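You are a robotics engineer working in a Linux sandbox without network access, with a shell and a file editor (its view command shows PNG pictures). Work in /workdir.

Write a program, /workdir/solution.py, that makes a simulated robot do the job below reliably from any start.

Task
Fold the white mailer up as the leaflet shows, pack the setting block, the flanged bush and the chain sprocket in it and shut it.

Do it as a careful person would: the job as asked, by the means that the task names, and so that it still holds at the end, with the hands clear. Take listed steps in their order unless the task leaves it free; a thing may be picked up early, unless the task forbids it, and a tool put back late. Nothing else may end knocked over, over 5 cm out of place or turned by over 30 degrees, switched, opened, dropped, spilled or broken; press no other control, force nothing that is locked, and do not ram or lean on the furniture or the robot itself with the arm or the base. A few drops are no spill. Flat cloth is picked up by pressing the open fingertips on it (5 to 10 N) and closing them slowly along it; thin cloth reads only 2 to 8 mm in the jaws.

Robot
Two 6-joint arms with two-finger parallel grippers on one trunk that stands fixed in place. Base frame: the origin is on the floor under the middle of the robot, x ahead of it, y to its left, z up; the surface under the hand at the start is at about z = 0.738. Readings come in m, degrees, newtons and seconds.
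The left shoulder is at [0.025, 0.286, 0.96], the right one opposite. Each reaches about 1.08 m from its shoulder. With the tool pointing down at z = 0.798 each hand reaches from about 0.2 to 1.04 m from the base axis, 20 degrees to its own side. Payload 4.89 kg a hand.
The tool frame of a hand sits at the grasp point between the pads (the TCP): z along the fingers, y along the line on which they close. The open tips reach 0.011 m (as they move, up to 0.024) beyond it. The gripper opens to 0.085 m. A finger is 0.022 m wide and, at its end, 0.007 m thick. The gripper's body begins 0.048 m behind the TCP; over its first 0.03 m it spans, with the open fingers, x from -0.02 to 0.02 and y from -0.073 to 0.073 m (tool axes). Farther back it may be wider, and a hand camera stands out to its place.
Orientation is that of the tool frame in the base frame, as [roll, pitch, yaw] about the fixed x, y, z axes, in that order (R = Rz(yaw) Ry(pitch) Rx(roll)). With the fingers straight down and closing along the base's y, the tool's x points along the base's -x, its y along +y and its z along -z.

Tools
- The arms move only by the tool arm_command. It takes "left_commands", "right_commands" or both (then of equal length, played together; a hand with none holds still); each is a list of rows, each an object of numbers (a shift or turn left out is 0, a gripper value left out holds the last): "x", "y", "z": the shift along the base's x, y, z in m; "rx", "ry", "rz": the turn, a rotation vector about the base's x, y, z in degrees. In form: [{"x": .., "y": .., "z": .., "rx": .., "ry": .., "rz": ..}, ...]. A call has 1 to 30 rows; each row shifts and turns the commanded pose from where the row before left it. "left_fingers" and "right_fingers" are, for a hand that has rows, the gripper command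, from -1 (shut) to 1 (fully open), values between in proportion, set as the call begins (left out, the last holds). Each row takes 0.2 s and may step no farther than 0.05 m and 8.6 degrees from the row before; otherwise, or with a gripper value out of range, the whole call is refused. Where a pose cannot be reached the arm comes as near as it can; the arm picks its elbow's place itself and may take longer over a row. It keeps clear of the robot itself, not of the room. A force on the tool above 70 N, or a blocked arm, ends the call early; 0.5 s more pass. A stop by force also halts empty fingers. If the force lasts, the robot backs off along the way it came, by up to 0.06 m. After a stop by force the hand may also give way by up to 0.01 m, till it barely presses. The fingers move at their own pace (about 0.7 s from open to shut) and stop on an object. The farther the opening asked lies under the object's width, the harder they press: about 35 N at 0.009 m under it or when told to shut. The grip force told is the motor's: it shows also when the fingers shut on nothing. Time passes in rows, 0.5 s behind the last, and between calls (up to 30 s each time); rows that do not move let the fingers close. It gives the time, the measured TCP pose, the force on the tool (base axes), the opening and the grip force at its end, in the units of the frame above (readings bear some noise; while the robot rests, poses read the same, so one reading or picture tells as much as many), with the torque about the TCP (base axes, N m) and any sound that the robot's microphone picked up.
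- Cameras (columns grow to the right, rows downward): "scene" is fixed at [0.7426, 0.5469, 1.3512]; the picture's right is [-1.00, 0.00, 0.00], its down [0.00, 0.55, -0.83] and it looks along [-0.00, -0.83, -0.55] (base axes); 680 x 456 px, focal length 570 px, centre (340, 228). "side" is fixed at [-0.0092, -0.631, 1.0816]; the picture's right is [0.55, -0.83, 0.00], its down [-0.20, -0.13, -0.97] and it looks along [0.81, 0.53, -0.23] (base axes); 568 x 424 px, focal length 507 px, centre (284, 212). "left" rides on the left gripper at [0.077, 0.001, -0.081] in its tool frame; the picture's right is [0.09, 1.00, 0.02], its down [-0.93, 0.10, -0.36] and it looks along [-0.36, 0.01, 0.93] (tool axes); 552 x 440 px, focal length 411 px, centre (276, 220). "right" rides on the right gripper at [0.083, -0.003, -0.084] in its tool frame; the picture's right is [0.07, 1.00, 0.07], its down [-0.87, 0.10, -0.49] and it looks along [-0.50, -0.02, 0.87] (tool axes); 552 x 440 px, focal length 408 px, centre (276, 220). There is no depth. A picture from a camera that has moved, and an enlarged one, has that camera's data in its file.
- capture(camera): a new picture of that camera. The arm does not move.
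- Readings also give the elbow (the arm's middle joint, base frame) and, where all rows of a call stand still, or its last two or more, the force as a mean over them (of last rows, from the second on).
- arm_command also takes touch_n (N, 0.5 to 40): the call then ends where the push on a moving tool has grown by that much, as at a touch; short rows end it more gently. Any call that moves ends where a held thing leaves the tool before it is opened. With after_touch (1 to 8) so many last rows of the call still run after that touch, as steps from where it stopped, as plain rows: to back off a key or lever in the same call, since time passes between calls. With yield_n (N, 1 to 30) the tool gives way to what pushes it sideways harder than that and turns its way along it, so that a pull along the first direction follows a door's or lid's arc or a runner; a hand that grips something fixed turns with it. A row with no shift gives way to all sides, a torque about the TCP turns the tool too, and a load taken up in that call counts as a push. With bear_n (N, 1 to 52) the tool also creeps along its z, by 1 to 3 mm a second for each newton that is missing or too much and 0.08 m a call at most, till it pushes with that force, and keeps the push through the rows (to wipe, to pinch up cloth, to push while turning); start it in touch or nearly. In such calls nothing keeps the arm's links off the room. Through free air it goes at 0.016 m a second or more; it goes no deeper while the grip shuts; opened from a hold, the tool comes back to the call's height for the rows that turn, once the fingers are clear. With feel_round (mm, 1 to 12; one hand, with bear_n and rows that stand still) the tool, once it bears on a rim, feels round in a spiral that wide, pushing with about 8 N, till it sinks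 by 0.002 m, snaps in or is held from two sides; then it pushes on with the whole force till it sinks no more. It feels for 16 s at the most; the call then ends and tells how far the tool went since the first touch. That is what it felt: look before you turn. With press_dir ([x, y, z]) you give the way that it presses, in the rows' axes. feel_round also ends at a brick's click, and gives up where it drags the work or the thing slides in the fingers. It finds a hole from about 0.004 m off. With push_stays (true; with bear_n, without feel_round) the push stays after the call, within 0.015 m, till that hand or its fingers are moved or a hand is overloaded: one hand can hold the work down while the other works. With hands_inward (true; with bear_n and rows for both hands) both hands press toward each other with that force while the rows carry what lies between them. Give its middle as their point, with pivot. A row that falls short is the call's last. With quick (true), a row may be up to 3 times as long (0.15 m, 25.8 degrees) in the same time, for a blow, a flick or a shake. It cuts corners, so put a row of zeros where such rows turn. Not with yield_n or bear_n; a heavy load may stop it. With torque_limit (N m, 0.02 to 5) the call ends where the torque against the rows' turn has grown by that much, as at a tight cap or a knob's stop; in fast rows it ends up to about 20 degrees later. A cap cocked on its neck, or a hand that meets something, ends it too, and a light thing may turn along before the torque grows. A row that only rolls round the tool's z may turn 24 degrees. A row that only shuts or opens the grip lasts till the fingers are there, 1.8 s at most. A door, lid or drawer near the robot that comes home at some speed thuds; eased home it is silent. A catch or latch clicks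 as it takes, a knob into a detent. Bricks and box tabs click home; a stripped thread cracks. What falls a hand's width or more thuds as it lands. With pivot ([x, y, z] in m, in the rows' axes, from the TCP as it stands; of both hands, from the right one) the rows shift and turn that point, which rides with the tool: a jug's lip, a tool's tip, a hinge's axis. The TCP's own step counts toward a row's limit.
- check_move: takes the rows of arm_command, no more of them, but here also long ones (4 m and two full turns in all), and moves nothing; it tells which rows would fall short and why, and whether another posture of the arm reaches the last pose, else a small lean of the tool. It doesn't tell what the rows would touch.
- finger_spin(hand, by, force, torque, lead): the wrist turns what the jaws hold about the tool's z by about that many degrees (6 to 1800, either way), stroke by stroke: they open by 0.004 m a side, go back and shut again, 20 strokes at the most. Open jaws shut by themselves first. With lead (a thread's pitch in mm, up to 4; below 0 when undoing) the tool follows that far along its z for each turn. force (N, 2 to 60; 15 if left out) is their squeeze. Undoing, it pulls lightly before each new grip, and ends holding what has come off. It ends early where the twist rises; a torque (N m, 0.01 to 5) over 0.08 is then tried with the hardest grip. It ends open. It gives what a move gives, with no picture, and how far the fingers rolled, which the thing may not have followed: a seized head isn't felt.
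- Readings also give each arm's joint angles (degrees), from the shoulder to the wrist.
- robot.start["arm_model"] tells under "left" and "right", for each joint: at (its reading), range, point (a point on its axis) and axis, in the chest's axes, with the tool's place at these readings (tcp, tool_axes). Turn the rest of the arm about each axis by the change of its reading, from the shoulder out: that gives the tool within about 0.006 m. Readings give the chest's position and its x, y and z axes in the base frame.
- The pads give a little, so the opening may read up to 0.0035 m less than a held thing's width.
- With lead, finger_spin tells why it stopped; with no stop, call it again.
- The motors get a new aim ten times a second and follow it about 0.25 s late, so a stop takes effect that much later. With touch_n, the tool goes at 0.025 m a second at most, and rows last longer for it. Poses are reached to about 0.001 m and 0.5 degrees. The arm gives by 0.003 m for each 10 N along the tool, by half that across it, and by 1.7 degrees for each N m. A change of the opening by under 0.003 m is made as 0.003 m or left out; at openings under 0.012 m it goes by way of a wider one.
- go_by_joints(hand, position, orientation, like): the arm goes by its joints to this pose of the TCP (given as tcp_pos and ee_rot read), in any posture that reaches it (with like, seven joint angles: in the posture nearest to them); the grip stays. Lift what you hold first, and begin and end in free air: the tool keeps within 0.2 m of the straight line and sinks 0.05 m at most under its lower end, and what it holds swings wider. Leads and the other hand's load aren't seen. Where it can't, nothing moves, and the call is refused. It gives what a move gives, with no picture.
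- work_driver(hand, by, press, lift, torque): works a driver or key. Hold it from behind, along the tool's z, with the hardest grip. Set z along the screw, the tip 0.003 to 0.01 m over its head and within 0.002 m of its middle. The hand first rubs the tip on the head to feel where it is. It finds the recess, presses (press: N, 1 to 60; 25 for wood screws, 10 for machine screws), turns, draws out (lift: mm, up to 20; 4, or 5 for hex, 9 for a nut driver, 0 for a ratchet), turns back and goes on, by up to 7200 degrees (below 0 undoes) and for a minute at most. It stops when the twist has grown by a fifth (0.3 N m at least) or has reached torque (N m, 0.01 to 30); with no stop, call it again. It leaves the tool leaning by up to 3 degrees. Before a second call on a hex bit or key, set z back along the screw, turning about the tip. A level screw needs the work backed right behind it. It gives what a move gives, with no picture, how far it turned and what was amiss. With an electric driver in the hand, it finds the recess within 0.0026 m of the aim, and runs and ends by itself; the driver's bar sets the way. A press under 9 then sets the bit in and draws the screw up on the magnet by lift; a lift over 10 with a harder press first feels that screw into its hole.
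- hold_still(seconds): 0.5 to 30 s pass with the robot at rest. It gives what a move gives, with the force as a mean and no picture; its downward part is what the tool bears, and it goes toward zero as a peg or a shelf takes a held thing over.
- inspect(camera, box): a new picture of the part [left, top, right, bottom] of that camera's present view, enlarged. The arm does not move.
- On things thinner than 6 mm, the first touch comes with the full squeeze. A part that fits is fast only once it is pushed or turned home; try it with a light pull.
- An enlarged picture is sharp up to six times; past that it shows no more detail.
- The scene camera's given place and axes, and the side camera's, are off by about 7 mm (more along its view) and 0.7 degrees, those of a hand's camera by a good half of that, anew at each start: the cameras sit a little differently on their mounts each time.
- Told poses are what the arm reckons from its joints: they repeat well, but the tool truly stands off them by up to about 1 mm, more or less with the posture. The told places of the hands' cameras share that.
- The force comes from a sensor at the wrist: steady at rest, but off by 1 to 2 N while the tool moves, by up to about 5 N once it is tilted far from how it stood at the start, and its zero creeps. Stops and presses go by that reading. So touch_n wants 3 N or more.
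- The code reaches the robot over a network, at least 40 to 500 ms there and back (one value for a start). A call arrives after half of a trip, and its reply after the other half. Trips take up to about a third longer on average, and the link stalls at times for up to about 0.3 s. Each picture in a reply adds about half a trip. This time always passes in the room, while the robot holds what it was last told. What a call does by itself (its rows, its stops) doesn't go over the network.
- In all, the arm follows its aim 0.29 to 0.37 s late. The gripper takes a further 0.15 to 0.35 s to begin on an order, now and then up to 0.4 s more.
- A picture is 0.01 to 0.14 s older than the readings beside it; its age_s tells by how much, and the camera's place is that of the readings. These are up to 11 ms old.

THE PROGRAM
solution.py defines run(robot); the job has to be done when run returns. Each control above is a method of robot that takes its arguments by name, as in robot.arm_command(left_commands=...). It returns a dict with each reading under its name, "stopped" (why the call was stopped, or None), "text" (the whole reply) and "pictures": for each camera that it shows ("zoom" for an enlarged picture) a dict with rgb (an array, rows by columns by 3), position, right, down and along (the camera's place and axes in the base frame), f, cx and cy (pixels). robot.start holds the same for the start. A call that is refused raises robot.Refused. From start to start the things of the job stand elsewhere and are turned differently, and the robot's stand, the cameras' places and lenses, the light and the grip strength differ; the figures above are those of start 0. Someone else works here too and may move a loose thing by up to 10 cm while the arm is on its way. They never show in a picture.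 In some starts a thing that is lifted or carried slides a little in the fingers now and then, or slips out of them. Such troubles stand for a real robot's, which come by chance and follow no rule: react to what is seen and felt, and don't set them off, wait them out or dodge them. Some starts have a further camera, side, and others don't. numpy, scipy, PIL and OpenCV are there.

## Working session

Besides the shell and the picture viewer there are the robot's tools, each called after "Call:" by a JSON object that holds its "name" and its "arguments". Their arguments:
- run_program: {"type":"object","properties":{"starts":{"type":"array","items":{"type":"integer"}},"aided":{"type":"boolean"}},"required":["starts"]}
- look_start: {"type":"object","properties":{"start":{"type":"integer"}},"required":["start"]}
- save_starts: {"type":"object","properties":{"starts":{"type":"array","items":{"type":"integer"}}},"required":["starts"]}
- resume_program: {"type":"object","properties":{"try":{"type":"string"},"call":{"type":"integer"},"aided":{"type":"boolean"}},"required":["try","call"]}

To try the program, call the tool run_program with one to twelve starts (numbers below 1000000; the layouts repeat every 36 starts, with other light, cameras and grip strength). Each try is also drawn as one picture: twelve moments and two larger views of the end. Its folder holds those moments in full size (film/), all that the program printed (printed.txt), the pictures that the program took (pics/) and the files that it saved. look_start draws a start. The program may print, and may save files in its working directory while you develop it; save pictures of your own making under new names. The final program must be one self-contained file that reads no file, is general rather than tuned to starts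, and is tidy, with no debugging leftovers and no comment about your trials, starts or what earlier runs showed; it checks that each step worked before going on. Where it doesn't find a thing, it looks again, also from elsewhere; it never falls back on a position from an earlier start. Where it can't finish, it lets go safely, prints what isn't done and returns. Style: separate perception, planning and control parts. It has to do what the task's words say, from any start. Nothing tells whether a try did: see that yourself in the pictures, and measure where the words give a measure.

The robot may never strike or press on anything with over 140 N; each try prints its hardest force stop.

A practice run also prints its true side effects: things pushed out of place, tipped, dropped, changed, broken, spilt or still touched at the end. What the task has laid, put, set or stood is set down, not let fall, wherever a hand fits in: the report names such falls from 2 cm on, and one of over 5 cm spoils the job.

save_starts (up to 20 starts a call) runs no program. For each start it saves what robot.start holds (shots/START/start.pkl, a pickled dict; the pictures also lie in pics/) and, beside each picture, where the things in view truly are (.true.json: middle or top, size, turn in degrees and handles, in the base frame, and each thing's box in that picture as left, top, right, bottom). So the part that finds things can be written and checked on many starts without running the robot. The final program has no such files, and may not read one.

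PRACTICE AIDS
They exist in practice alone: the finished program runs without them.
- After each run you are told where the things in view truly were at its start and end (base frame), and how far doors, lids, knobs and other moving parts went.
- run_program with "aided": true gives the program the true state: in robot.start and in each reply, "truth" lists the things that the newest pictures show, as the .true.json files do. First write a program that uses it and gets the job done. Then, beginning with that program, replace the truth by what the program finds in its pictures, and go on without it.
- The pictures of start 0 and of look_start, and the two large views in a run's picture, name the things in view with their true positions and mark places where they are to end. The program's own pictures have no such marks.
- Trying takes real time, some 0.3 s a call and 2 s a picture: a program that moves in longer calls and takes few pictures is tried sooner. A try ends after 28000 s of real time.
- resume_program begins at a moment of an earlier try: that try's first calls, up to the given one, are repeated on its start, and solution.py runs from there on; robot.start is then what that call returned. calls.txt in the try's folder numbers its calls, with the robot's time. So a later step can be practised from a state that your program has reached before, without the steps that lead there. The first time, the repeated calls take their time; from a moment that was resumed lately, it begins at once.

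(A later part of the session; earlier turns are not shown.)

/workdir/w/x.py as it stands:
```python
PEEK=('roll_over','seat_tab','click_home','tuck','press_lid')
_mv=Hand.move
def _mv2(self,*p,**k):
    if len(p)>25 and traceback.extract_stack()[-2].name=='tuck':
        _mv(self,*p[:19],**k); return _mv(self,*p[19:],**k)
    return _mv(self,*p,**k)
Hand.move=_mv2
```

```bash
cd /workdir; cat src/c1_plans.py; cat src/z_debug.py; cat w/build.sh
```

```text
# ---- where to look from --------------------------------------------------------------

BENCH_HEIGHT = 738.0  # as the robot's description gives it; measured before it is relied on
SURVEY = [((560, 430, 490), (790, 450)), ((720, 200, 490), (720, 420)),
          ((560, 130, 490), (790, 80)), ((675, 150, 450), (755, 130)),
          ((720, 430, 420), (740, 30))]  # eye and target of the left camera, over the bench
SWEEP = ([(x, 340) for x in range(-500, 501, 200)]
         + [(x, 130) for x in range(500, -501, -200)])  # places on the bench for closer looks


def rest_pose(side):
    return tool((520, -side * 430, BENCH_HEIGHT + 330), -Z, -X)


def viewing_pose(camera, eye, target):
    """The hand's pose that shows the target a little above the fingers in the picture."""
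    along = unit(np.subtract(target, eye))
    right = unit(np.cross(Z, along))
    lens = pose(np.stack([right, np.cross(along, right), along], 1), eye) @ turn(X, -7)
    return lens @ inverse(camera.mount)


def overlook(hand, target, distance):
    """A pose within reach that shows the target, from as steeply above as can be."""
    bearing = unit((target - hand.arm.points[0]) * (1, 1, 0))
    for slant in (20, 30, 40, 50, 60):
        c, s = cos_sin(slant)
        goal = viewing_pose(hand.camera, target + distance * (c * Z - s * bearing), target)
        if hand.arm.reaches(goal):
            return goal
    raise Trouble("no place within reach shows what is to be looked at")


# ---- sliding the flat blank ----------------------------------------------------------

BALANCE = np.array([0.0, 42.0, CARD])  # the blank's middle: it sweeps least when turned about it
TURNING_DEPTH, WALLS_DEPTH, SIDES_DEPTH, PACKING_DEPTH = 130.0, 45.0, 15.0, 80.0


def station(bench, blank, depth, yaw=0.0):
    """The mailer's frame when its base lies this far in from the bench's edge."""
    return bench.frame @ level(0, depth, 0, yaw) @ inverse(rigid(blank)) @ blank


def overhanging_side(bench):
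    """The side to bring over the bench's edge, so that both walls lie in the wrists' range."""
    return -1 if yaw_of(bench.frame) > -90 else 1


def walls_station(bench, blank, side):
    """Where the walls are raised: a side over the edge, turned half way toward the robot."""
    return (station(bench, blank, WALLS_DEPTH, -90 * side)
            @ turn(Z, -(yaw_of(bench.frame) + 90) / 2, (side * 68, 99, 0)))


def slid(frame, place, angle):
    """Frames of the blank as its middle goes straight to the place while it turns."""
    middle = apply(frame, BALANCE)
    return [shift(*(place - middle) * (share, share, 0)) @ turn(Z, angle * share, middle) @ frame
            for share in np.linspace(0, 1, 9)]


def plan_strokes(bench, frame, goal):
    """Strokes that take the blank to the goal, each as (number of hands, frames on the way)."""
    strokes, turntable = [], apply(bench.frame, (0, TURNING_DEPTH, 0))
    along, depth, _ = apply(inverse(bench.frame) @ frame, BALANCE)
    angle = wrap(yaw_of(goal) - yaw_of(frame))
    if abs(along) > 80 or depth > TURNING_DEPTH + 20 or (depth < 90 and abs(angle) > 20):
        way = slid(frame, apply(bench.frame, (along, TURNING_DEPTH, 0)), 0)
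        strokes.append((1, way + slid(way[-1], turntable, 0)))
    count = int(abs(angle) / 50) + 1
    for place in [turntable] * (count - 1) + [apply(goal, BALANCE)]:
        strokes.append((2, slid(strokes[-1][1][-1] if strokes else frame, place, angle / count)))
    return strokes


def turning_spot(bench, frames, side):
    """Where on the blank a fingertip has most leverage while it stays over the bench."""
    spots = corners(range(-170, 171, 10), range(-80, 231, 10), [CARD])
    spots = spots[within(BLANK, spots) > 17]
    ways = np.array([apply(inverse(bench.frame) @ frame, np.vstack([spots, BALANCE]))
                     for frame in frames])
    arms = ways[:, :-1] - ways[:, -1:]
    merit = np.minimum(side * arms[..., 0], 160).min(0) - 0.5 * np.abs(arms[..., 1].mean(0))
    return spots[np.argmax(merit - 1000 * (ways[:, :-1, 1].min(0) < 25))]


def fingertip_path(hand, frames, spot):
    """Poses that ride on a spot of the blank, leaning no more than reach asks for."""
    halfway = rigid(frames[len(frames) // 2])
    point = apply(halfway, spot)
    bearing = unit((point - hand.arm.points[0]) * (1, 1, 0))
    for lean in (0, 12, 25, 38):
        c, s = cos_sin(lean)
        local = inverse(halfway) @ tool(point, s * bearing - c * Z, -bearing, (min(lean, 8), 0, 0))
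        path = [rigid(frame) @ local for frame in frames]
        if hand.arm.reaches(*path[::4], path[-1]):
            return path
    raise Trouble("the blank lies out of reach")


# ---- folding: poses of a hand in the mailer's frame ----------------------------------
# `side` is -1 for the mailer's left and 1 for its right, `end` -1 for its front and 1 for its back.

WALLS, EARS = {-1: "front", 1: "back"}, {-1: "front ear", 1: "back ear"}
WALL_OVERBEND, EAR_OVERBEND, WING_OVERBEND, FLAP_BEND = 141, 140, 160, 110
CREASE_SETS_IN = 18  # seconds; a crease held that long keeps about 0.6 of its bend


def wall_grip(side, end, angle):
    """Holding the front or back wall by its corner that overhangs the bench."""
    (c, s), x, y = (cos_sin(45), 66, -78) if end < 0 else (cos_sin(35), 68, 99)
    flat = tool((side * x, y, CARD / 2), (-side * c, -end * s, 0), end * c * Y - side * s * X)
    wall = PANELS[WALLS[end]]
    return turn(wall.axis, angle, wall.hinge) @ flat


def front_wall_grip(side):
    return tool((0, -54, 22), -Z, side * X)


def base_hold(side):
    return tool((side * 20, 12, 12), (-side * 0.3, 0.55, -1), -Y, (8, 0, 0))


EAR_OPENING = 44.0


def ear_push(side, end, angle, gap=0.0):
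    """The tip of one open finger against an ear that is folded this far."""
    c, s = cos_sin(angle)
    wall_lean = 33 / np.tan(np.radians(np.interp(angle, (0, 30, 90, 140), (80, 89, 89, 85))))
    off = CARD / 2 + 3.5 * abs(c) + gap
    x, y = EAR_X + 28 * c + off * s, WALL_Y + wall_lean - 28 * s + off * c
    return tool((side * x, end * (y + EAR_OPENING / 2 + 3.5), 33), (-side * 0.866, 0, -0.5), -Z,
                (-11, 0, tip_level(EAR_OPENING)))


def ear_pinch(side, end):
    """Squeezing a folded ear against its wall."""
    return tool((side * 58, end * 49, 33), (-side * 0.866, 0, -0.5), -Z, (-11, 0, 0))


TILT_PER_DROP = {"front": 0.95, "back": 1.25}  # degrees for each millimetre that held ears sink


def ears_drop(folds):
    """How far to draw the ears down for upright walls; none may lean in on the side walls."""
    walls, rates = np.array([(folds[wall], rate) for wall, rate in TILT_PER_DROP.items()]).T
    return min((87.5 - walls.mean()) / rates.mean(), *((89.5 - walls) / rates))


def ears_grip(side, z, x=EAR_X):
    """Holding both ears of a side where they meet."""
    c, s = cos_sin(35)
    return tool((side * x, -3, z), (0, s, -c), -Y, (0, 0, -18.5))


ROLL_OPENING = 50.0
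SIDE_SPRUNG, SIDE_ROLLED, SIDE_LOCKED = (51, 52, 63), (90, 80, 99), (90, 94, 85)


def side_folds(side, outer, top, inner):
    return {("outer", side): outer, ("top", side): top, ("inner", side): inner,
            ("front ear", side): 90, ("back ear", side): 90}


def side_push(side, x, y, z, lean, opening=0.0, thickness=7.0):
    """The inner fingertip at a point by the side panel; the hand leans outward and off the lid."""
    c, s = cos_sin(lean)
    upright = tool((0, 0, 0), (-side * s, 0, -c), -Y,
                   (0, side * (opening / 2 + thickness), tip_level(opening)))
    return shift(side * x, min(y, -8), z) @ turn(X, np.interp(lean, (35, 55), (12, 0))) @ upright


def side_lift(side, y):
    """Down past the bench's edge, under the side panel's overhang, and up with it."""
    path = [side_push(side, x, y, z, 55) for x, z in ((207, 30), (207, -12), (174, -12))]
    for angle in steps(0, 60, 10):
        c, s = cos_sin(angle)
        path.append(side_push(side, SIDE_X + 87 * c + 1.5 * s, np.interp(angle, (20, 60), (y, 0)),
                              1.5 + 87 * s - 1.5 * c, np.interp(angle, (35, 90), (55, 35))))
    return path


def side_roll(side):
    """The inner wall is rolled over the ears until the open fingers straddle the double wall."""
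    path = []
    for angle in steps(0, 150, 8):
        (c, s), (half_c, half_s) = cos_sin(angle), cos_sin(angle / 2)
        path.append(side_push(side, SIDE_X - 6 * half_s - 33 * s + 1.5 * c, 0,
                              51.5 + 6 * half_c + 33 * c + 1.5 * s,
                              np.interp(angle, (0, 100), (35, 0)), ROLL_OPENING,
                              np.interp(angle, (70, 110), (7, 0))))
    return path


def side_regain(side):
    """The outer finger stands up a side wall that sprang half open; the inner one rolls it over."""
    return [side_push(side, x, 0, z, lean, 30, -30) for x, z, lean in (
        (140, 32, 55), (112, 36, 55), (86.5, 45, 55), (86.5, 45, 28), (86.5, 45, 0), (86.5, 19, 0))]


def side_wall_grip(side, z, x=EAR_X):
    return tool((side * x, -6, z), (0, 0.21, -1), -Y)


def from_side(side, point, lean, contact=(0, 0, 0)):
    c, s = cos_sin(lean)
    return tool(point, (-side * s, 0, -c), side * X, contact)


def lid_grip(side):
    return from_side(side, (side * 58, WALL_Y, 116), 55)


def flap_grip(side, angle):
    return (turn(X, angle, (0, WALL_Y, LID_Z + LID_LENGTH))
            @ from_side(side, (side * 42, WALL_Y, 171), 55))


def tips_offset(angle):
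    """From the side of the shut fingertips that touches a panel at this angle to their middle."""
    return 8 * np.clip(3 * cos_sin(angle)[0], -1, 1)


def wing_push(side, angle, gap=0.0):
    (c, s), off = cos_sin(angle), CARD / 2 + gap
    x, y = WING_X + 28 * c + off * s, WALL_Y - 28 * s + off * c
    return from_side(side, (side * x, y + tips_offset(angle), 115), 60, (-11, 0, 0))


def on_flap(lid, flap, radius, gap=0.0):
    """The y and z of a point on the flap's outer face."""
    (c, s), (flap_c, flap_s), off = cos_sin(lid), cos_sin(lid + flap), CARD / 2 + gap
    return (WALL_Y - LID_LENGTH * s - radius * flap_s + off * flap_c,
            LID_Z + LID_LENGTH * c + radius * flap_c + off * flap_s)


def flap_push(side, angle, gap=0.0):
    y, z = on_flap(0, angle, 30, gap)
    return from_side(side, (side * 25, y + tips_offset(angle), z), 35, (11, 0, 0))


TUCK_OPENING = 38.0
LID_SPRUNG, LID_TUCKED, LID_SHUT = (
    {"lid": lid, "flap": flap} for lid, flap in ((42, 56), (82, 96), (91, 89)))


def back_stop(side):
    return tool((side * 15, WALL_Y, 34), (-side * 0.82, -0.36, -0.57), -Y, (11, 0, 0))


def corner_grip(side, lid, flap, radius, gap=0.0):
    """Open fingers over the flap's crease: a tip on the flap and, if it reaches, one on the lid."""
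    c, s = cos_sin(flap)
    under_lid = radius * s + (1 - c) * CARD / 2
    c, s = cos_sin(max(0, lid - np.degrees(np.arccos(under_lid / TUCK_OPENING))))
    return tool((0, *on_flap(lid, flap, radius, gap)), (0, s, -c), side * X,
                (0, side * TUCK_OPENING / 2, tip_level(TUCK_OPENING)))


def tuck_path(side, lid, flap):
    """The flap is bent in and the lid drawn down; then the flap slides in past the front finger."""
    path = [corner_grip(side, lid, flap, 29, gap) for gap in (35, 8)]
    for share in steps(0, 1, 0.05)[1:]:
        bend = np.interp(share, (0, 0.25, 0.75), (flap, 97, 113.5))
        path.append(corner_grip(side, lid + (68 - lid) * share, bend, 29))
    for lid in steps(70, 84, 2):
        path.append(corner_grip(side, lid, 178 - lid, min(29, LID_LENGTH * cos_sin(lid)[0] - 6),
                                (lid - 70) / 3))
    return path


def lid_press(z):
    return tool((0, -34, z), -Z, -Y)


# ---- moving the parts ----------------------------------------------------------------

SEATS = {Sprocket: (-33, 19, 20), Bush: (30, 24, 20), Block: (13, -23, 3)}  # x, y, the hand's lean
OVER_PARTS, OVER_WALLS, ROUND_WINGS = 30.0, 68.0, 215.0


class Grasp:
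    """A way to take a part: the jaws close along `yaw` and the hand leans about that line."""

    def __init__(self, hand, yaw, lean, width):
        self.hand, self.yaw, self.lean, self.width = hand, yaw, lean, width
        self.opening = min(width + 22, 85)

    def at(self, place, yaw=None):
        c, s = cos_sin(self.lean)
        return level(*place, self.yaw if yaw is None else yaw) @ tool(
            (0, 0, 14 + self.lean / 15), (0, s, -c), -Y, (0, 0, tip_level(self.width) - 6))

    def clearance(self, place, others, bench, box):
        """The least gap between the open hand and other parts, the leaflet and the open box."""
        bodies = finger_bodies(self.opening) + WRIST_BODIES
        points = apply(self.at(place), np.vstack([(body + body[:, None]).reshape(-1, 3) / 2
                                                  for body in bodies]))
        heights = points[:, 2] - place[2]
        gaps = [np.where(bench.depth_of(points) > 300, bench.room(points) + 0.35 * heights, 99)]
        gaps += [np.linalg.norm(points[heights < 25, :2] - other.place[:2], axis=1) - other.radius
                 for other in others]
        if box is not None:
            beyond = np.abs(apply(inverse(box), points)) - (115, 55, 195)
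            gaps.append(np.linalg.norm(np.maximum(beyond, 0), axis=1) - 25)
        return min(gap.min() for gap in gaps)


def plan_grasp(part, frame, hands, others, bench, box=None, to_pack=False, least_gap=-12.0):
    """The best grasp of the part where it has this frame, or None. With to_pack, one that fits in
    the box as well."""
    place, options = frame[:3, 3], []
    on_right = apply(inverse(bench.frame if box is None else box), place)[0] > 0
    for hand in hands:
        own_side = bool((hand.side > 0) == on_right)
        bearing = place - hand.arm.points[0]
        easy = np.degrees(np.arctan2(bearing[1], bearing[0])) - 90
        if isinstance(part, Block):
            ways = [(easy + wrap(yaw_of(frame) + across - easy, 180), width)
                    for across, width in ((0, part.grip_width), (90, part.width))[:2 - to_pack]]
        else:
            ways = [(easy + change, part.grip_width) for change in range(-90, 91, 15)]
        leans = [SEATS[type(part)][2]] * own_side if to_pack else (3, 20, 35, 50)
        for (yaw, width), lean in itertools.product(ways, leans):
            grasp = Grasp(hand, yaw, lean, width * part.size)
            gap = grasp.clearance(place, others, bench, box)
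            if gap > least_gap:
                merit = min(gap, 15) - abs(yaw - easy) / 20 - lean / 8 + 5 * own_side
                options.append((merit, grasp))
    for _, grasp in sorted(options, key=lambda option: -option[0]):
        if grasp.hand.arm.reaches(grasp.at(place), backed(grasp.at(place), 110)):
            return grasp
    return None


def keep_clear(bench, strokes):
    """How deep points lie in the area that the blank sweeps or the hands need for folding."""
    outlines = [apply(frame, at_height(BLANK, 0)) for _, frames in strokes for frame in frames]
    outlines.append(apply(bench.frame, circle(195, 0, (0, WALLS_DEPTH))))
    outlines.append(apply(bench.frame, at_height(mirrored([(290, 0), (290, 160)]), 0)))
    return Region(bench.chart, np.any([bench.chart.fill(outline) for outline in outlines], 0))


def plan_parking(part, grasp, hands, others, bench, box, needed):
    """The nearest free frame for a part from which it can be packed, and the grasp's yaw there."""
    spots = apply(bench.frame, corners(range(-600, 601, 20), range(80, 401, 20), [0]))
    spots = spots[(needed(spots) < -60) & (bench.bare(spots) > 38) & (bench.room(spots) > 70)]
    for other in others:
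        spots = spots[np.linalg.norm(spots - other.place, axis=1) > 95]
    for spot in sorted(spots, key=lambda spot: np.linalg.norm(spot - part.place)):
        for change in (0, -30, 30, -60, 60, -90, 90):
            frame = level(*spot, yaw_of(part.frame) + change)
            square = abs(wrap(yaw_of(frame) - yaw_of(box), 180)) < 50 or not isinstance(part, Block)
            if (square and plan_grasp(part, frame, hands, others, bench, box, True, 10)
                    and grasp.hand.arm.reaches(grasp.at(spot, grasp.yaw + change))):
                return frame, grasp.yaw + change
    return None




import pickle, traceback, sys, io, zlib, base64
RESUME={}; PEEK=(); PEEKCAMS=('scene',)
np.set_printoptions(precision=1,suppress=True,linewidth=200)
_run=run
_short=lambda n: n if isinstance(n,str) else 'lr'[n[1]>0]+n[0].replace('front ','f').replace('back ','b')
def _tname(n):
    if isinstance(n,str): return 'white mailer '+{'front':'front wall','back':'back wall','flap':'tuck flap'}.get(n,n)
    return 'white mailer '+('left ','right ')[n[1]>0]+{'wing':'lid wing','outer':'outer wall','inner':'inner wall','top':'wall top'}.get(n[0],n[0])
class _P(pickle.Pickler):
    def persistent_id(self,o):
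        if o is self.robot: return 'robot'
        if isinstance(o,type) and globals().get(o.__name__) is o: return o.__name__
class _U(pickle.Unpickler):
    def persistent_load(self,k): return self.robot if k=='robot' else globals()[k]
def run(robot):
    out=[]; log=open('log.txt','w'); S={}
    def L(*a): print(*a,file=log,flush=True)
    call=Rig.call; n=[0]
    def call2(self,control,**a):
        r=call(self,control,**a); n[0]+=1; S['r']=r
        if control!='capture':
            who=[f.name for f in traceback.extract_stack() if f.name in vars(Job)][-1:]
            job=S.get('job'); F=job.mailer.frame if job and job.mailer else np.eye(4)
            hs=[h for h in self.hands if h.name+'_commands' in a or a.get('hand')==h.name]
            extra=[l[:170] for l in r['text'].split('\n') if not l.startswith(('left_','right_','chest','time_s','left joints','right joints','stops so far'))]
            L('  ',n[0],r['time_s'],*who,*[k for k in ('bear_n','touch_n','like') if k in a],*[f"{h.name[0]} {apply(inverse(F),h.pose[:3,3])} e{F[:3,:3].T@(h.pose-h.aim)[:3,3]} F{F[:3,:3].T@h.read('force')} w{h.opening:.1f}" for h in hs],*(['!!']+extra if extra else []))
            if who and who[0] in PEEK: peek()
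        return r
    def peek():
        T={}
        for c in PEEKCAMS:
            n[0]+=1; T.update({t['name']:t for t in robot.capture(camera=c).get('truth') or []})
        L('      ',*[f"{_short(k)}={T[_tname(k)]['now']:.1f}" for k in PANELS if k!='base' and _tname(k) in T and abs(T[_tname(k)]['now'])>2],*[T[k][q] for k in T if k=='white mailer' for q in ('centre','yaw')])
    globals().update(peek=peek,L=L)
    Rig.call=call2
    pic=Hand.picture
    def pic2(self):
        v=pic(self); r=S['r']
        out.append(dict(tag=[f.name for f in traceback.extract_stack() if f.name in vars(Job)],call=n[0],hand=self.name,pic=r['pictures'][self.name],poses={k.name:(k.pose,k.opening) for k in self.rig.hands},truth=r.get('truth'),mount=self.camera.mount,error=self.camera.error,wood=self.camera.wood)); v.o=out[-1]
        return v
    Hand.picture=pic2
    def report(job,names,T):
        m=job.mailer; s=f"#{len(out)-1} call {n[0]} agr {m.agreement:.2f} {m.frame[:3,3]} {yaw_of(m.frame):.1f}"
        if 'white mailer' in T:
            fr=panel_frames(m.frame,m.folds)
            E=[apply(m.frame,(0,0,1.5))-np.array(T['white mailer']['centre'])*1000]+[apply(m.frame,PANELS[k].hinge)-np.array(T[_tname(k)]['pivot'])*1000 for k in ('front','back',('outer',1),('outer',-1)) if _tname(k) in T]
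            s+=f" err {m.frame[:3,:3].T@np.mean(E,0)} {wrap(yaw_of(m.frame)-T['white mailer']['yaw']):.1f}"
        L('SEE',s,*[f"{_short(k)}={m.folds[k]:.0f}"+(f"/{T[_tname(k)]['now']:.0f}" if _tname(k) in T else '') for k in names])
    obs=Job.observe
    def obs2(self,hand,vp,creases=(),cases=({},),**k):
        g=(self.mailer.frame,dict(self.mailer.folds),creases,cases); i=len(out)
        try: obs(self,hand,vp,creases,cases,**k)
        except Trouble as t:
            if 'not seen' not in str(t) or not out[-1]['truth']: raise
            L('NOT SEEN')
        finally:
            for o in out[i:]: o['guess']=g
        for o in out[i:]: o['fit']=(self.mailer.frame,dict(self.mailer.folds))
        T={t['name']:t for o in out[i:] for t in o['truth'] or []}; report(self,creases,T); m=self.mailer
        if 'white mailer' in T:
            c=np.array(T['white mailer']['centre'])*1000
            if np.linalg.norm((c-m.frame[:3,3])[:2])>3.5: L('FIXED place'); m.frame=level(*c[:2],m.frame[2,3],T['white mailer']['yaw'])
            for q in creases:
                if _tname(q) in T and abs(T[_tname(q)]['now']-m.folds[q])>10: L('FIXED',q); m.folds[q]=T[_tname(q)]['now']
        return m.folds
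    Job.observe=obs2
    cal=Job.calibrate
    def cal2(self,views,*a):
        r=cal(self,views,*a)
        if r: report(self,(),{t['name']:t for v in views for t in v.o['truth'] or []})
        L('CAL',r,*[np.round(h.camera.error,2).tolist() for h in self.hands],self.mailer and round(np.linalg.norm(self.mailer.frame[:3,0]),4)); return r
    Job.calibrate=cal2
    find=Part.find
    def find2(self,views,*a,**k):
        r=find(self,views,*a,**k); T={t['name']:t for v in views for t in v.o['truth'] or []}
        L('PART',f'#{len(out)-1}',self.name,r,*([self.place,round(yaw_of(self.frame)),self.size] if r else []),*(['err',self.place[:2]-np.array(T[self.name]['centre'][:2])*1000] if r and self.name in T else [])); return r
    Part.find=find2
    st=Job.steps
    def st2(self):
        S['job']=self
        def wrapstep(f):
            def g():
                L('STEP',f.__name__,'call',n[0])
                b=io.BytesIO(); p=_P(b); p.robot=robot; keep=self.rig.reading; self.rig.reading={k:v for k,v in keep.items() if k not in('pictures','truth')}; p.dump((self.__dict__,f.__name__,n[0])); self.rig.reading=keep
                open(f'state_{f.__name__}_{n[0]}.txt','wb').write(base64.b64encode(zlib.compress(b.getvalue())))
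                try: f()
                except Trouble: L(traceback.format_exc()); print('at call',n[0],[x.name for x in traceback.extract_tb(sys.exc_info()[2]) if x.name in vars(Job)]); raise
            return g
        todo=st(self); names=[f.__name__ for a,f in todo]
        return [(a,wrapstep(f)) for a,f in todo[names.index(S.get('first',names[0])):names.index(globals().get('LAST') or names[-1])+1]]
    if RESUME:
        def init2(self,robot):
            u=_U(io.BytesIO(zlib.decompress(base64.b64decode(RESUME)))); u.robot=robot
            self.__dict__,S['first'],n[0]=u.load(); S['first']=globals().get('FIRST') or S['first']; n[0]=globals().get('CALL') or n[0]
        Job.__init__=init2
    Job.steps=st2
    try: _run(robot)
    finally:
        pickle.dump(out,open('views.pkl','wb'))
        if S['job'].bench: L('BENCH',S['job'].bench.frame[:3,3],round(yaw_of(S['job'].bench.frame)+90,1))
def adopt(job,x,y,yaw,**folds):
    job.rig.reading=job.rig.robot.start
    for h in job.hands: h.aim=h.pose
    m=job.mailer; m.frame=level(x,y,m.frame[2,3],yaw)@inverse(rigid(m.frame))@m.frame
    m.folds.update({k:folds[_short(k)] for k in PANELS if _short(k) in folds})
cd /workdir; cat src/[a-e]*.py > solution.py
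[ "$1" = final ] || cat src/z_debug.py >> solution.py
[ -f "$1" ] && echo "RESUME='$(cat $1)'" >> solution.py && echo $1
[ -n "$LAST" ] && echo "LAST='$LAST'" >> solution.py
[ -f "$2" ] && cat $2 >> solution.py
python -m py_compile solution.py
```

```bash
cd /workdir; tail -22 runs/070_start420/calls.txt; echo "PEEK=('turn_to_front',)" > w/x.py; LAST=turn_to_front sh w/build.sh - w/x.py; ls runs/070_start414/film runs/070_start414/pics | tail -30; cat w/raw.py
```

```text
167 404.2 s arm_command
168 422.9 s hold_still
169 425.7 s arm_command
170 427.2 s arm_command
171 429.9 s arm_command
172 433.6 s go_by_joints
173 436.0 s go_by_joints
174 438.9 s arm_command
175 439.1 s capture
176 441.5 s arm_command
177 441.7 s capture
178 446.6 s arm_command
179 448.3 s arm_command
180 449.9 s arm_command
181 451.6 s arm_command
182 453.5 s arm_command
183 458.6 s arm_command
184 458.8 s capture
185 460.2 s arm_command
186 464.6 s arm_command
187 466.1 s arm_command
188 469.0 s arm_command
158_left.json
158_left.png
160_left.json
160_left.png
162_left.json
162_left.png
165_left.json
165_left.png
168_right.json
168_right.png
170_right.json
170_right.png
173_right.json
173_right.png
175_right.json
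175_right.png
183_right.json
183_right.png
185_right.json
185_right.png
204_right.json
204_right.png
206_right.json
206_right.png
224_right.json
224_right.png
226_right.json
226_right.png
234_right.json
234_right.png
import sys,glob,pickle,cv2,numpy as np
ims=[]
for a in sys.argv[1:]:
    r,i=a.split(':'); D=pickle.load(open(glob.glob('runs/'+r+'*')[0]+'/views.pkl','rb'))
    ims+=[np.asarray(D[int(j)]['pic']['rgb'])[:,:,::-1].astype('u1') for j in i.split(',')]
nc=min(len(ims),3 if len(ims)!=4 else 2)
while len(ims)%nc: ims.append(ims[0]*0)
cv2.imwrite('w/a.png',np.vstack([np.hstack(ims[i:i+nc]) for i in range(0,len(ims),nc)]))
```

Call:
{"name": "run_program", "arguments": {"starts": [414,420], "aided": true}}

```text
start 414: the program ran to its end; ended at 489 s after 192 calls; force stops 0; side effects: none; picture: runs/071_start414/film.png
truly, at the start (base frame, m): white mailer middle [0.77, 0.145, 0.739], turned -96.0 degrees; setting block middle [0.827, -0.098, 0.748], turned 167.0 degrees; white mailer inside top [0.774, 0.145, 0.741], turned -96.0 degrees; flanged bush middle [0.781, 0.546, 0.747], turned -180.0 degrees; chain sprocket middle [0.827, 0.479, 0.747], turned -47.0 degrees; white mailer left front ear middle [0.707, 0.255, 0.739], turned to -0.0 degrees (shut 90.0, open 0.0); white mailer left inner wall middle [0.787, 0.307, 0.739], turned to 0.0 degrees (shut 90.0, open 0.0); white mailer right front ear middle [0.685, 0.052, 0.739], turned to -0.0 degrees (shut 90.0, open 0.0); white mailer left wall top middle [0.785, 0.28, 0.739], turned to -0.0 degrees (shut 90.0, open 0.0); white mailer front wall middle [0.695, 0.153, 0.739], turned to 0.0 degrees (shut 90.0, open 0.0); white mailer left outer wall middle [0.782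, 0.253, 0.739], turned to -0.0 degrees (shut 90.0, open 0.0); white mailer right inner wall middle [0.753, -0.017, 0.739], turned to 0.0 degrees (shut 90.0, open 0.0); white mailer right wall top middle [0.756, 0.01, 0.739], turned to -0.0 degrees (shut 90.0, open 0.0); white mailer right outer wall middle [0.759, 0.038, 0.739], turned to -0.0 degrees (shut 90.0, open 0.0); white mailer right back ear middle [0.833, 0.036, 0.739], turned to 0.0 degrees (shut 90.0, open 0.0); white mailer left back ear middle [0.855, 0.239, 0.739], turned to 0.0 degrees (shut 90.0, open 0.0)
truly, at the end (base frame, m): white mailer middle [0.646, 0.004, 0.739], turned -75.0 degrees; setting block middle [0.945, -0.166, 0.748], turned 138.0 degrees; white mailer inside top [0.65, 0.005, 0.741], turned -75.0 degrees; flanged bush middle [0.781, 0.546, 0.747], turned -180.0 degrees; chain sprocket middle [0.827, 0.479, 0.747], turned -47.0 degrees; white mailer right lid wing middle [0.741, -0.064, 0.836], turned to 0.0 degrees (shut 90.0, open 0.0); white mailer tuck flap middle [0.735, 0.027, 0.904], turned to 0.0 degrees (shut 90.0, open 0.0); white mailer right front ear middle [0.618, -0.109, 0.762], turned to -1.2 degrees (shut 90.0, open 0.0); white mailer right back ear middle [0.727, -0.08, 0.762], turned to -1.4 degrees (shut 90.0, open 0.0); white mailer right inner wall middle [0.687, -0.154, 0.74], turned to 0.4 degrees (shut 90.0, open 0.0); white mailer right wall top middle [0.68, -0.128, 0.74], turned to 0.4 degrees (shut 90.0, open 0.0); white mailer right outer wall middle [0.673, -0.101, 0.739], turned to 0.4 degrees (shut 90.0, open 0.0); white mailer lid middle [0.718, 0.023, 0.835], turned to -0.1 degrees (shut 90.0, open 0.0); white mailer front wall middle [0.593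, -0.01, 0.763], turned to 81.9 degrees (shut 90.0, open 0.0); white mailer back wall middle [0.701, 0.018, 0.763], turned to 76.4 degrees (shut 90.0, open 0.0); white mailer left lid wing middle [0.696, 0.109, 0.836], turned to -0.4 degrees (shut 90.0, open 0.0)
truly, parts that move: white mailer left front ear turns from 90 (shut) to 0 (open) degrees: -0 at the start, -2.5 to -0 on the way, -1.3 at the end; white mailer left inner wall turns from 90 (shut) to 0 (open) degrees: 0 at the start, 0 to 0.1 on the way, 0 at the end; white mailer right front ear turns from 90 (shut) to 0 (open) degrees: -0 at the start, -5.4 to -0 on the way, -1.2 at the end; white mailer left wall top turns from 90 (shut) to 0 (open) degrees: -0 at the start, -0 to -0 on the way, -0 at the end; white mailer front wall turns from 90 (shut) to 0 (open) degrees: 0 at the start, 0 to 137.5 on the way, 81.9 at the end; white mailer left outer wall turns from 90 (shut) to 0 (open) degrees: -0 at the start, -2.1 to -0 on the way, 0 at the end; white mailer right inner wall turns from 90 (shut) to 0 (open) degrees: 0 at the start, 0 to 0.4 on the way, 0.4 at the end; white mailer right wall top turns from 90 (shut) to 0 (open) degrees: -0 at the start, -0.1 to 0.4 on the way, 0.4 at the end
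The mailer is folded, packed and shut.

start 420: the program ran to its end; ended at 473 s after 193 calls; force stops 0; side effects: none; picture: runs/071_start420/film.png
truly, at the start (base frame, m): white mailer middle [0.781, -0.071, 0.735], turned -106.0 degrees; setting block middle [0.828, 0.196, 0.743], turned -38.0 degrees; white mailer inside top [0.785, -0.072, 0.736], turned -106.0 degrees; flanged bush middle [0.849, 0.366, 0.743], turned -1.0 degrees; chain sprocket middle [0.942, -0.344, 0.743], turned -55.0 degrees; white mailer right front ear middle [0.681, -0.148, 0.735], turned to -0.0 degrees (shut 90.0, open 0.0); white mailer left front ear middle [0.738, 0.048, 0.735], turned to -0.0 degrees (shut 90.0, open 0.0); white mailer right inner wall middle [0.736, -0.227, 0.735], turned to 0.0 degrees (shut 90.0, open 0.0); white mailer right wall top middle [0.743, -0.202, 0.735], turned to -0.0 degrees (shut 90.0, open 0.0); white mailer right outer wall middle [0.751, -0.175, 0.735], turned to -0.0 degrees (shut 90.0, open 0.0); white mailer left inner wall middle [0.827, 0.085, 0.735], turned to 0.0 degrees (shut 90.0, open 0.0); white mailer front wall middle [0.708, -0.05, 0.735], turned to 0.0 degrees (shut 90.0, open 0.0); white mailer left wall top middle [0.819, 0.059, 0.735], turned to -0.0 degrees (shut 90.0, open 0.0); white mailer left outer wall middle [0.811, 0.033, 0.735], turned to -0.0 degrees (shut 90.0, open 0.0)
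truly, at the end (base frame, m): white mailer middle [0.669, -0.014, 0.735], turned 2.0 degrees; setting block middle [0.887, 0.26, 0.743], turned -38.0 degrees; white mailer inside top [0.669, -0.01, 0.736], turned 2.0 degrees; flanged bush middle [0.849, 0.366, 0.743], turned -1.0 degrees; chain sprocket middle [0.942, -0.344, 0.743], turned -55.0 degrees; white mailer right front ear middle [0.773, -0.072, 0.756], turned to -1.2 degrees (shut 90.0, open 0.0); white mailer right lid wing middle [0.756, 0.068, 0.831], turned to 0.1 degrees (shut 90.0, open 0.0); white mailer tuck flap middle [0.666, 0.085, 0.898], turned to -0.1 degrees (shut 90.0, open 0.0); white mailer right inner wall middle [0.832, -0.009, 0.736], turned to 0.6 degrees (shut 90.0, open 0.0); white mailer right wall top middle [0.805, -0.01, 0.736], turned to 0.7 degrees (shut 90.0, open 0.0); white mailer right outer wall middle [0.777, -0.011, 0.735], turned to 0.8 degrees (shut 90.0, open 0.0); white mailer front wall middle [0.671, -0.076, 0.757], turned to 65.7 degrees (shut 90.0, open 0.0); white mailer lid middle [0.666, 0.065, 0.83], turned to -0.3 degrees (shut 90.0, open 0.0); white mailer right back ear middle [0.769, 0.048, 0.757], turned to -1.4 degrees (shut 90.0, open 0.0); white mailer back wall middle [0.667, 0.044, 0.759], turned to 73.9 degrees (shut 90.0, open 0.0); white mailer left lid wing middle [0.577, 0.062, 0.831], turned to -0.0 degrees (shut 90.0, open 0.0)
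truly, parts that move: white mailer right front ear turns from 90 (shut) to 0 (open) degrees: -0 at the start, -5 to -0 on the way, -1.2 at the end; white mailer left front ear turns from 90 (shut) to 0 (open) degrees: -0 at the start, -2.8 to -0 on the way, -1.3 at the end; white mailer right inner wall turns from 90 (shut) to 0 (open) degrees: 0 at the start, 0 to 0.6 on the way, 0.6 at the end; white mailer right wall top turns from 90 (shut) to 0 (open) degrees: -0 at the start, -0 to 0.7 on the way, 0.7 at the end; white mailer right outer wall turns from 90 (shut) to 0 (open) degrees: -0 at the start, -0.5 to 1.3 on the way, 0.8 at the end; white mailer left inner wall turns from 90 (shut) to 0 (open) degrees: 0 at the start, 0 to 0 on the way, 0 at the end; white mailer front wall turns from 90 (shut) to 0 (open) degrees: 0 at the start, 0 to 137.3 on the way, 65.7 at the end; white mailer left wall top turns from 90 (shut) to 0 (open) degrees: -0 at the start, -0 to -0 on the way, -0 at the end
at call 189 ['turn_to_front', 'observe_from', 'observe']
Stopped: the right arm has no posture for a pose. Not done: turn the mailer to the front.
The right hand could not draw back: a pose is out of reach.
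```

```bash
cd /workdir; grep -n -A80 "STEP raise_walls" runs/071_start420/log.txt | cut -c1-230; grep -A30 "STEP turn_to_front" runs/071_start414/log.txt | cut -c1-230; grep SEE runs/071_start414/log.txt | tail -4
```

```text
130:STEP raise_walls call 136
131-   137 317.5 observe r [-57.  -94.  216.8] e[-0.1  0.2 -0.7] F[-1.  -1.9  0.8] w0.0
132-   139 320.1 observe r [  -9.3 -108.2  196.1] e[-0.2 -0.6  0.4] F[-1.8 -2.4  0.9] w0.0
133-SEE #32 call 140 agr 1.00 [659.9   2.7 732.6] 2.1 err [-0.1  0.1 -0.9] 0.1 front=-0/-0 back=0/0
134-   141 324.7 rest l [-123.7  430.2  333.6] e[ 0.2  0.3 -0.1] F[ 0.1 -0.3  0.7] w0.0
135-   142 328.8 rest r [-154.9 -424.8  333.6] e[-0.3  0.5 -0.1] F[ 0.4 -0.2 -0.3] w0.0
136-   143 331.2 raise_wall like r [-164.1  -95.6  266.4] e[ -9.6 332.9 -68. ] F[-4.  -4.4 -1.3] w0.0
137-   144 333.5 raise_wall like r [-80.8 -92.  151.3] e[  84.1    3.6 -116.2] F[-3.  -1.3  0.8] w0.0
138-   145 335.8 raise_wall r [-115.  -127.8    1.3] e[ 0.5 -0.3 -0.2] F[-3.1 -1.4  0. ] w34.0
139-   146 336.9 raise_wall r [-115.7 -127.7    1.3] e[-0.2 -0.2 -0.2] F[-3.8 -1.7  0.2] w34.0
140-   147 338.5 raise_wall r [-65.8 -77.5   1.7] e[0.2 0.5 0.2] F[-3.9 -2.4 -0.1] w34.0
141-   148 340.2 raise_wall r [-65.7 -77.6   1.9] e[0.3 0.4 0.4] F[-3.9 -2.3  1.1] w3.2
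142-   149 346.1 raise_wall r [-66.9 -30.1  21.1] e[-0.9  0.8  2.9] F[1.1 0.2 5.6] w4.4
143-   150 364.8 raise_wall
144-   151 367.6 raise_wall r [-65.9 -51.8  27.8] e[ 0.1  0.7 -0.2] F[-0.3  0.5  1. ] w2.8
145-   152 369.3 raise_wall r [-65.9 -51.7  27.8] e[ 0.1  0.8 -0.2] F[-0.2  0.3  0.5] w30.0
146-   153 372.0 raise_wall r [-116.1 -123.8  226.9] e[-0.8  0.3 -0.3] F[0.2 0.7 1. ] w30.0
147-   154 375.5 raise_wall like r [-197.5  -51.5  427.2] e[-83.   73.4 202. ] F[-4.2 -4.4 -0.7] w30.0
148-   155 377.9 raise_wall like r [-154.6 -425.4  333.9] e[  43.3 -377.6  -94.2] F[ 0.1 -0.1  0.2] w30.0
149-   156 380.8 observe r [-57.1 -93.4 217.3] e[-0.2  0.8 -0.1] F[-1.3 -2.5  0.4] w0.0
150-   158 383.4 observe r [  -9.  -108.9  195.7] e[ 0.2 -1.3  0.1] F[-2.1 -2.1  0.5] w0.0
151-SEE #34 call 159 agr 0.99 [661.1   3.  732.6] 1.8 err [ 0.1 -0.2 -0.9] -0.2 front=82/82 back=0/-0
152-   160 388.7 rest r [-153.3 -425.7  334. ] e[0.2 0.6 0.3] F[ 0.5 -0.1 -0.3] w0.0
153-   161 391.1 raise_wall like l [-166.6   90.   284.6] e[ -39.6 -342.3  -49.7] F[ 0.9  0.3 -1.2] w0.0
154-   162 393.8 raise_wall like l [-84.1 110.2 150.9] e[  83.3   20.3 -135. ] F[ 0.1 -1.7 -0.8] w0.0
155-   163 396.1 raise_wall l [-125.2  139.8    1.3] e[ 0.1  0.7 -0.2] F[ 1.  -1.4 -1.6] w34.0
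156-   164 397.1 raise_wall l [-125.6  138.7    1.1] e[-0.3 -0.4 -0.4] F[ 1.2 -1.2 -1.6] w34.0
157-   165 398.6 raise_wall l [-68.4  98.4   1.5] e[-0.4 -0.6 -0. ] F[-0.4 -0.8 -1.7] w34.0
158-   166 400.3 raise_wall l [-68.4  98.5   1.8] e[-0.4 -0.5  0.3] F[-0.7 -1.2 -0.2] w3.2
159-   167 406.2 raise_wall l [-69.4  13.6  34.3] e[-1.4 -1.   2.9] F[-4.1  1.1  8. ] w3.6
160-   168 424.9 raise_wall
161-   169 427.9 raise_wall l [-68.4  52.8  49.6] e[-0.4 -0.3  0.7] F[-0.7 -0.9 -0.2] w3.2
162-   170 429.4 raise_wall l [-68.4  52.7  49.6] e[-0.4 -0.4  0.7] F[-0.3 -1.1  0. ] w30.0
163-   171 432.1 raise_wall l [-126.1  124.5  238.8] e[-1.  -0.  -0.1] F[-0.2 -0.8 -1. ] w30.0
164-   172 435.7 raise_wall like l [-203.3   51.3  422.4] e[-79.1 -74.  185.3] F[ 1.9  0.  -1.9] w30.0
165-   173 438.2 raise_wall like l [-127.7  429.1  333.5] e[ 76.4 381.6 -89.8] F[ 0.3  0.1 -0.3] w30.0
166-   174 441.2 observe r [-57.2 -94.6 217.3] e[-0.4 -0.4 -0.1] F[-1.3 -2.6  0.8] w0.0
167-   176 443.8 observe r [  -8.7 -107.7  196. ] e[ 0.4 -0.1  0.3] F[-1.8 -2.5  0.1] w0.0
168-SEE #36 call 177 agr 0.95 [667.7   2.9 732.6] 2.2 err [ 0.8  0.1 -0.9] 0.2 front=78/78 back=81/80
169-STEP turn_to_front call 177
170-   178 448.9 turn_to_front r [ -0.6 -53.7 149.3] e[-0.6  0.3  0. ] F[ 0.5 -0.6  0.7] w0.0
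171-       front=77.8 back=79.9 [0.667, 0.003, 0.735] 2.0
172-   180 450.9 turn_to_front r [  0.1 -54.5  22.3] e[ 0.1 -0.5  0.3] F[ 1.9 -0.1  0.9] w40.0
173-       front=62.5 back=76.0 [0.668, 0.001, 0.761] 1.0
174-   182 452.9 turn_to_front r [  0.2 -54.4  22.6] e[ 0.2 -0.4  0.6] F[ 1.4 -0.1  1.4] w0.0
175-       front=60.0 back=75.6 [0.668, 0.008, 0.742] 1.0
176-   184 454.8 turn_to_front r [  0.2 -54.3  22.2] e[ 0.2 -0.3  0.2] F[ 1.1 -0.   0.6] w30.0
177-       front=63.0 back=73.9 [0.669, -0.014, 0.735] 2.0
178-   186 457.0 turn_to_front r [  0.4 -54.7 151.6] e[ 0.2 -0.4  0. ] F[0.4 0.4 0. ] w30.0
179-       front=65.7 back=73.9 [0.669, -0.014, 0.735] 2.0
180-   188 462.4 observe r [124.8 -93.8 193.6] e[-0.6  0.4  0.1] F[-1.6 -1.3 -0.2] w0.0
181-Traceback (most recent call last):
182-  File "solution.py", line 2101, in g
183-    try: f()
184-         ~^^
185-  File "solution.py", line 1698, in turn_to_front
186-    self.observe_from(hand.side)
187-    ~~~~~~~~~~~~~~~~~^^^^^^^^^^^
188-  File "solution.py", line 1506, in observe_from
189-    return self.observe(hand, viewpoints, ("front", "back", *creases), cases)
190-           ~~~~~~~~~~~~^^^^^^^^^^^^^^^^^^^^^^^^^^^^^^^^^^^^^^^^^^^^^^^^^^^^^^
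191-  File "solution.py", line 2067, in obs2
192-    try: obs(self,hand,vp,creases,cases,**k)
193-         ~~~^^^^^^^^^^^^^^^^^^^^^^^^^^^^^^^^
194-  File "solution.py", line 1476, in observe
195-    views = [hand.look(raised(backed(place, farther), farther)) for place in viewpoints]
196-             ~~~~~~~~~^^^^^^^^^^^^^^^^^^^^^^^^^^^^^^^^^^^^^^^^^
197-  File "solution.py", line 1359, in look
198-    self.fly(viewpoint, 0)
199-    ~~~~~~~~^^^^^^^^^^^^^^
200-  File "solution.py", line 1295, in fly
201-    raise Trouble(f"the {self.name} arm has no posture for a pose")
202-<run_path>.Trouble: the right arm has no posture for a pose
203-
204-   190 464.2 withdraw l [-131.   430.1  333.5] e[ 0.1 -0.   0. ] F[-0.1  0.9  0.3] w40.0
205-   191 468.7 withdraw touch_n l [-131.1  430.1  423.6] e[ 0.3 -0.2  0.5] F[-0.3  0.7 -0.4] w40.0
206-   192 470.2 withdraw r [124.8 -93.8 193.3] e[0. 0. 0.] F[-1.4 -1.4  0. ] w10.0
207-   193 473.1 withdraw touch_n r [ 138.4 -108.2  232.8] e[-16.   13.2 -40.9] F[-0.6 -2.1 -0.4] w10.0 !! right hand out of reach, approached as far as the arm can: row 3 (row 3: joint 3 at its end (1 is at the shoulder); short b
208-BENCH [619.    0.  732.6] 8.0
STEP turn_to_front call 176
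   177 464.0 turn_to_front r [  0.6 -53.5 148.9] e[ 0.6  0.5 -0.3] F[ 0.2 -0.   0.5] w0.0
       front=78.7 back=80.2 [0.675, 0.005, 0.739] 6.0
   179 466.3 turn_to_front r [ -0.  -53.7  22.4] e[-0.   0.3  0.4] F[ 0.  -0.5  0.8] w39.9
       front=78.7 back=80.2 [0.675, 0.005, 0.739] 6.0
   181 468.6 turn_to_front r [ -0.  -53.8  22.6] e[-0.   0.2  0.6] F[-0.1 -0.9  1.2] w2.8
       front=89.9 back=78.5 [0.675, 0.003, 0.739] 7.0
   183 474.3 turn_to_front r [-80.7  -6.9  22.6] e[-0.1 -0.3  0.6] F[ 0.5 -0.3  0.6] w2.8
       front=89.4 back=76.5 [0.646, 0.004, 0.739] -75.0
   185 476.6 turn_to_front r [  0.1 -54.1  22.6] e[ 0.1 -0.1  0.6] F[-0.3  0.5  0.2] w30.1
       front=81.9 back=76.4 [0.646, 0.004, 0.739] -75.0
   187 479.2 turn_to_front r [  0.2 -54.1 152.3] e[0.1 0.  0.4] F[ 0.3 -0.1  0.1] w30.1
       front=81.9 back=76.4 [0.646, 0.004, 0.739] -75.0
   189 484.9 observe r [134.6 -89.8 188.5] e[-0.2  0.4 -0.2] F[0.1 0.3 0.7] w0.0
   191 488.8 observe r [152.2  -2.9 175.4] e[-0.5 -0.6 -0. ] F[0.4 1.7 0.5] w0.0
SEE #38 call 192 agr 0.94 [646.2   4.9 737.8] -75.5 err [-0.9  0.4  0.3] -0.5 front=81/82 back=77/76
BENCH [634.    0.  737.8] 14.6
SEE #32 call 139 agr 0.99 [669.9   3.1 737.8] 5.7 err [0.  1.1 0.3] -0.3 front=-1/0 back=0/0
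SEE #34 call 158 agr 0.99 [671.    3.3 737.8] 5.7 err [ 0.1  1.1 -0.1] 0.7 front=82/82 back=0/0
SEE #36 call 176 agr 0.94 [675.8   6.  737.8] 6.6 err [0.7 0.9 0.3] 0.6 front=78/79 back=80/80
SEE #38 call 192 agr 0.94 [646.2   4.9 737.8] -75.5 err [-0.9  0.4  0.3] -0.5 front=81/82 back=77/76
```

```bash
cd /workdir; cat w/sub.py; cat w/t8.py; cat w/mock.py
```

```text
def sub(p,*pairs):
    p='/workdir/src/'+p; s=open(p).read()
    for a,b in pairs:
        assert s.count(a)==1,(p,a,s.count(a)); s=s.replace(a,b)
    open(p,'w').write(s)
exec(open('/workdir/w/mock.py').read())
from multiprocessing import Pool
def f(a): trial(*a)
with Pool(4) as p: p.map(f,[(0,ex,ang,-1 if ang>0 else 1) for ex in (580,630) for ang in (-15,-1,1,15)])
import glob,pickle,sys,time,traceback,collections
src=''.join(open(f).read() for f in sorted(glob.glob('/workdir/src/[a-e]*.py')))
exec(compile(src,'src','exec'))
np.set_printoptions(precision=1,suppress=True,linewidth=170)
class R: pass
def trial(k,ex,ang,side,off=0):
    r=R(); r.start=pickle.load(open(f'/workdir/shots/{k}/start.pkl','rb')); job=Job(r); rd=dict(r.start); rd.update(stopped=None,text='',heard='click'); job.rig.reading=rd
    bad=collections.OrderedDict()
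    def setp(h,P,q):
        rd[h.name+'_tcp_pos']=backed(P,TIP)[:3,3]/1000; rd[h.name+'_ee_rot']=Rotation.from_matrix(P[:3,:3]).as_euler('xyz',degrees=True); rd[h.name+'_joint angles']=np.insert(q,2,0)
    def call(control,**a):
        who='/'.join([f.name for f in traceback.extract_stack() if f.name in vars(Job)][-2:]); job.rig.sounds+='click'
        for h in job.hands:
            if control=='go_by_joints' and a['hand']==h.name:
                q=np.array(a['like'])[Arm.MOVING]; setp(h,h.arm.forward(q)[0],q)
            for row in a.get(h.name+'_commands',[]):
                P=h.pose; P=pose(rotation([row[c] for c in('rx','ry','rz')])@P[:3,:3],P[:3,3]+1000*np.array([row[c] for c in 'xyz'])) if a.get('pivot') else (lambda T:pose(rotation([row[c] for c in('rx','ry','rz')])@T[:3,:3],T[:3,3]+1000*np.array([row[c] for c in 'xyz']))@shift(0,0,TIP))(backed(P,TIP))
                q,ok=h.arm.follow(P,h.joints); s=h.arm.slack(q) if ok else -99
                if s<8: bad[who,h.name]=min(bad.get((who,h.name),(99,)),(round(s),str(q)))
                if np.abs(q-h.joints).max()>25: bad[who,h.name,'jump']=str(q)
                setp(h,P,q)
            if h.name+'_commands' in a and np.linalg.norm(difference(h.pose,h.aim))>1: bad[who,h.name,'drift']=np.array(difference(h.pose,h.aim)).ravel()
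            if h.name+'_fingers' in a: rd[h.name+'_gripper_width']=max(.003,(a[h.name+'_fingers']+1)*.0425)
        return rd
    job.rig.call=call
    job.bench=Bench.__new__(Bench); job.bench.frame=level(ex,0,738,-90+ang)@shift(off,0,0); job.side=side
    job.mailer=Mailer(walls_station(job.bench,np.eye(4),side),{n:0 for n in PANELS})
    for h in job.hands: h.picture=lambda:None
    job.calibrate=lambda *a:True; job.feel_blank=lambda:None
    def observe(hand,vp,creases=(),cases=({},),**k):
        [hand.fly(x,0) for x in vp]
        if 'turn_to_front' in [f.name for f in traceback.extract_stack()]: job.mailer.frame=station(job.bench,job.mailer.frame,SIDES_DEPTH)
        return job.mailer.folds
    job.observe=observe
    def after(name,fn):
        f=getattr(job,name)
        def g(*a): r=f(*a); fn(*a); return r
        setattr(job,name,g)
    after('raise_wall',lambda end,s:job.mailer.folds.update({WALLS[end]:81}))
    after('fold_ear',lambda s,end:job.mailer.folds.update({(EARS[end],s):97}))
    after('bend_flap',lambda h:job.mailer.folds.update(flap=50)); after('fold_wing',lambda h:job.mailer.folds.update({('wing',h.side):95})); after('tuck',lambda h:job.mailer.folds.update(LID_TUCKED)); after('press_lid',lambda h:job.mailer.folds.update(LID_SHUT))
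    after('seat_tab',lambda h:job.mailer.folds.update(side_folds(h.side,*SIDE_ROLLED)))
    job.square_walls=lambda h:None; after('roll_sides',lambda:setattr(job.mailer,'frame',station(job.bench,job.mailer.frame,PACKING_DEPTH)))
    for n in ('calibrate_closely','raise_walls','turn_to_front','fold_all_ears','roll_sides','fold_lid_edges','shut'):
        try: getattr(job,n)()
        except Trouble as t:
            if 'stay shut' not in str(t): bad[n]=str(t),[(f.name,f.lineno) for f in traceback.extract_tb(sys.exc_info()[2]) if f.name in vars(Job)][-2:]
    print(k,ex,ang,side,off)
    for a,b in bad.items(): print('    ',a,b)
```

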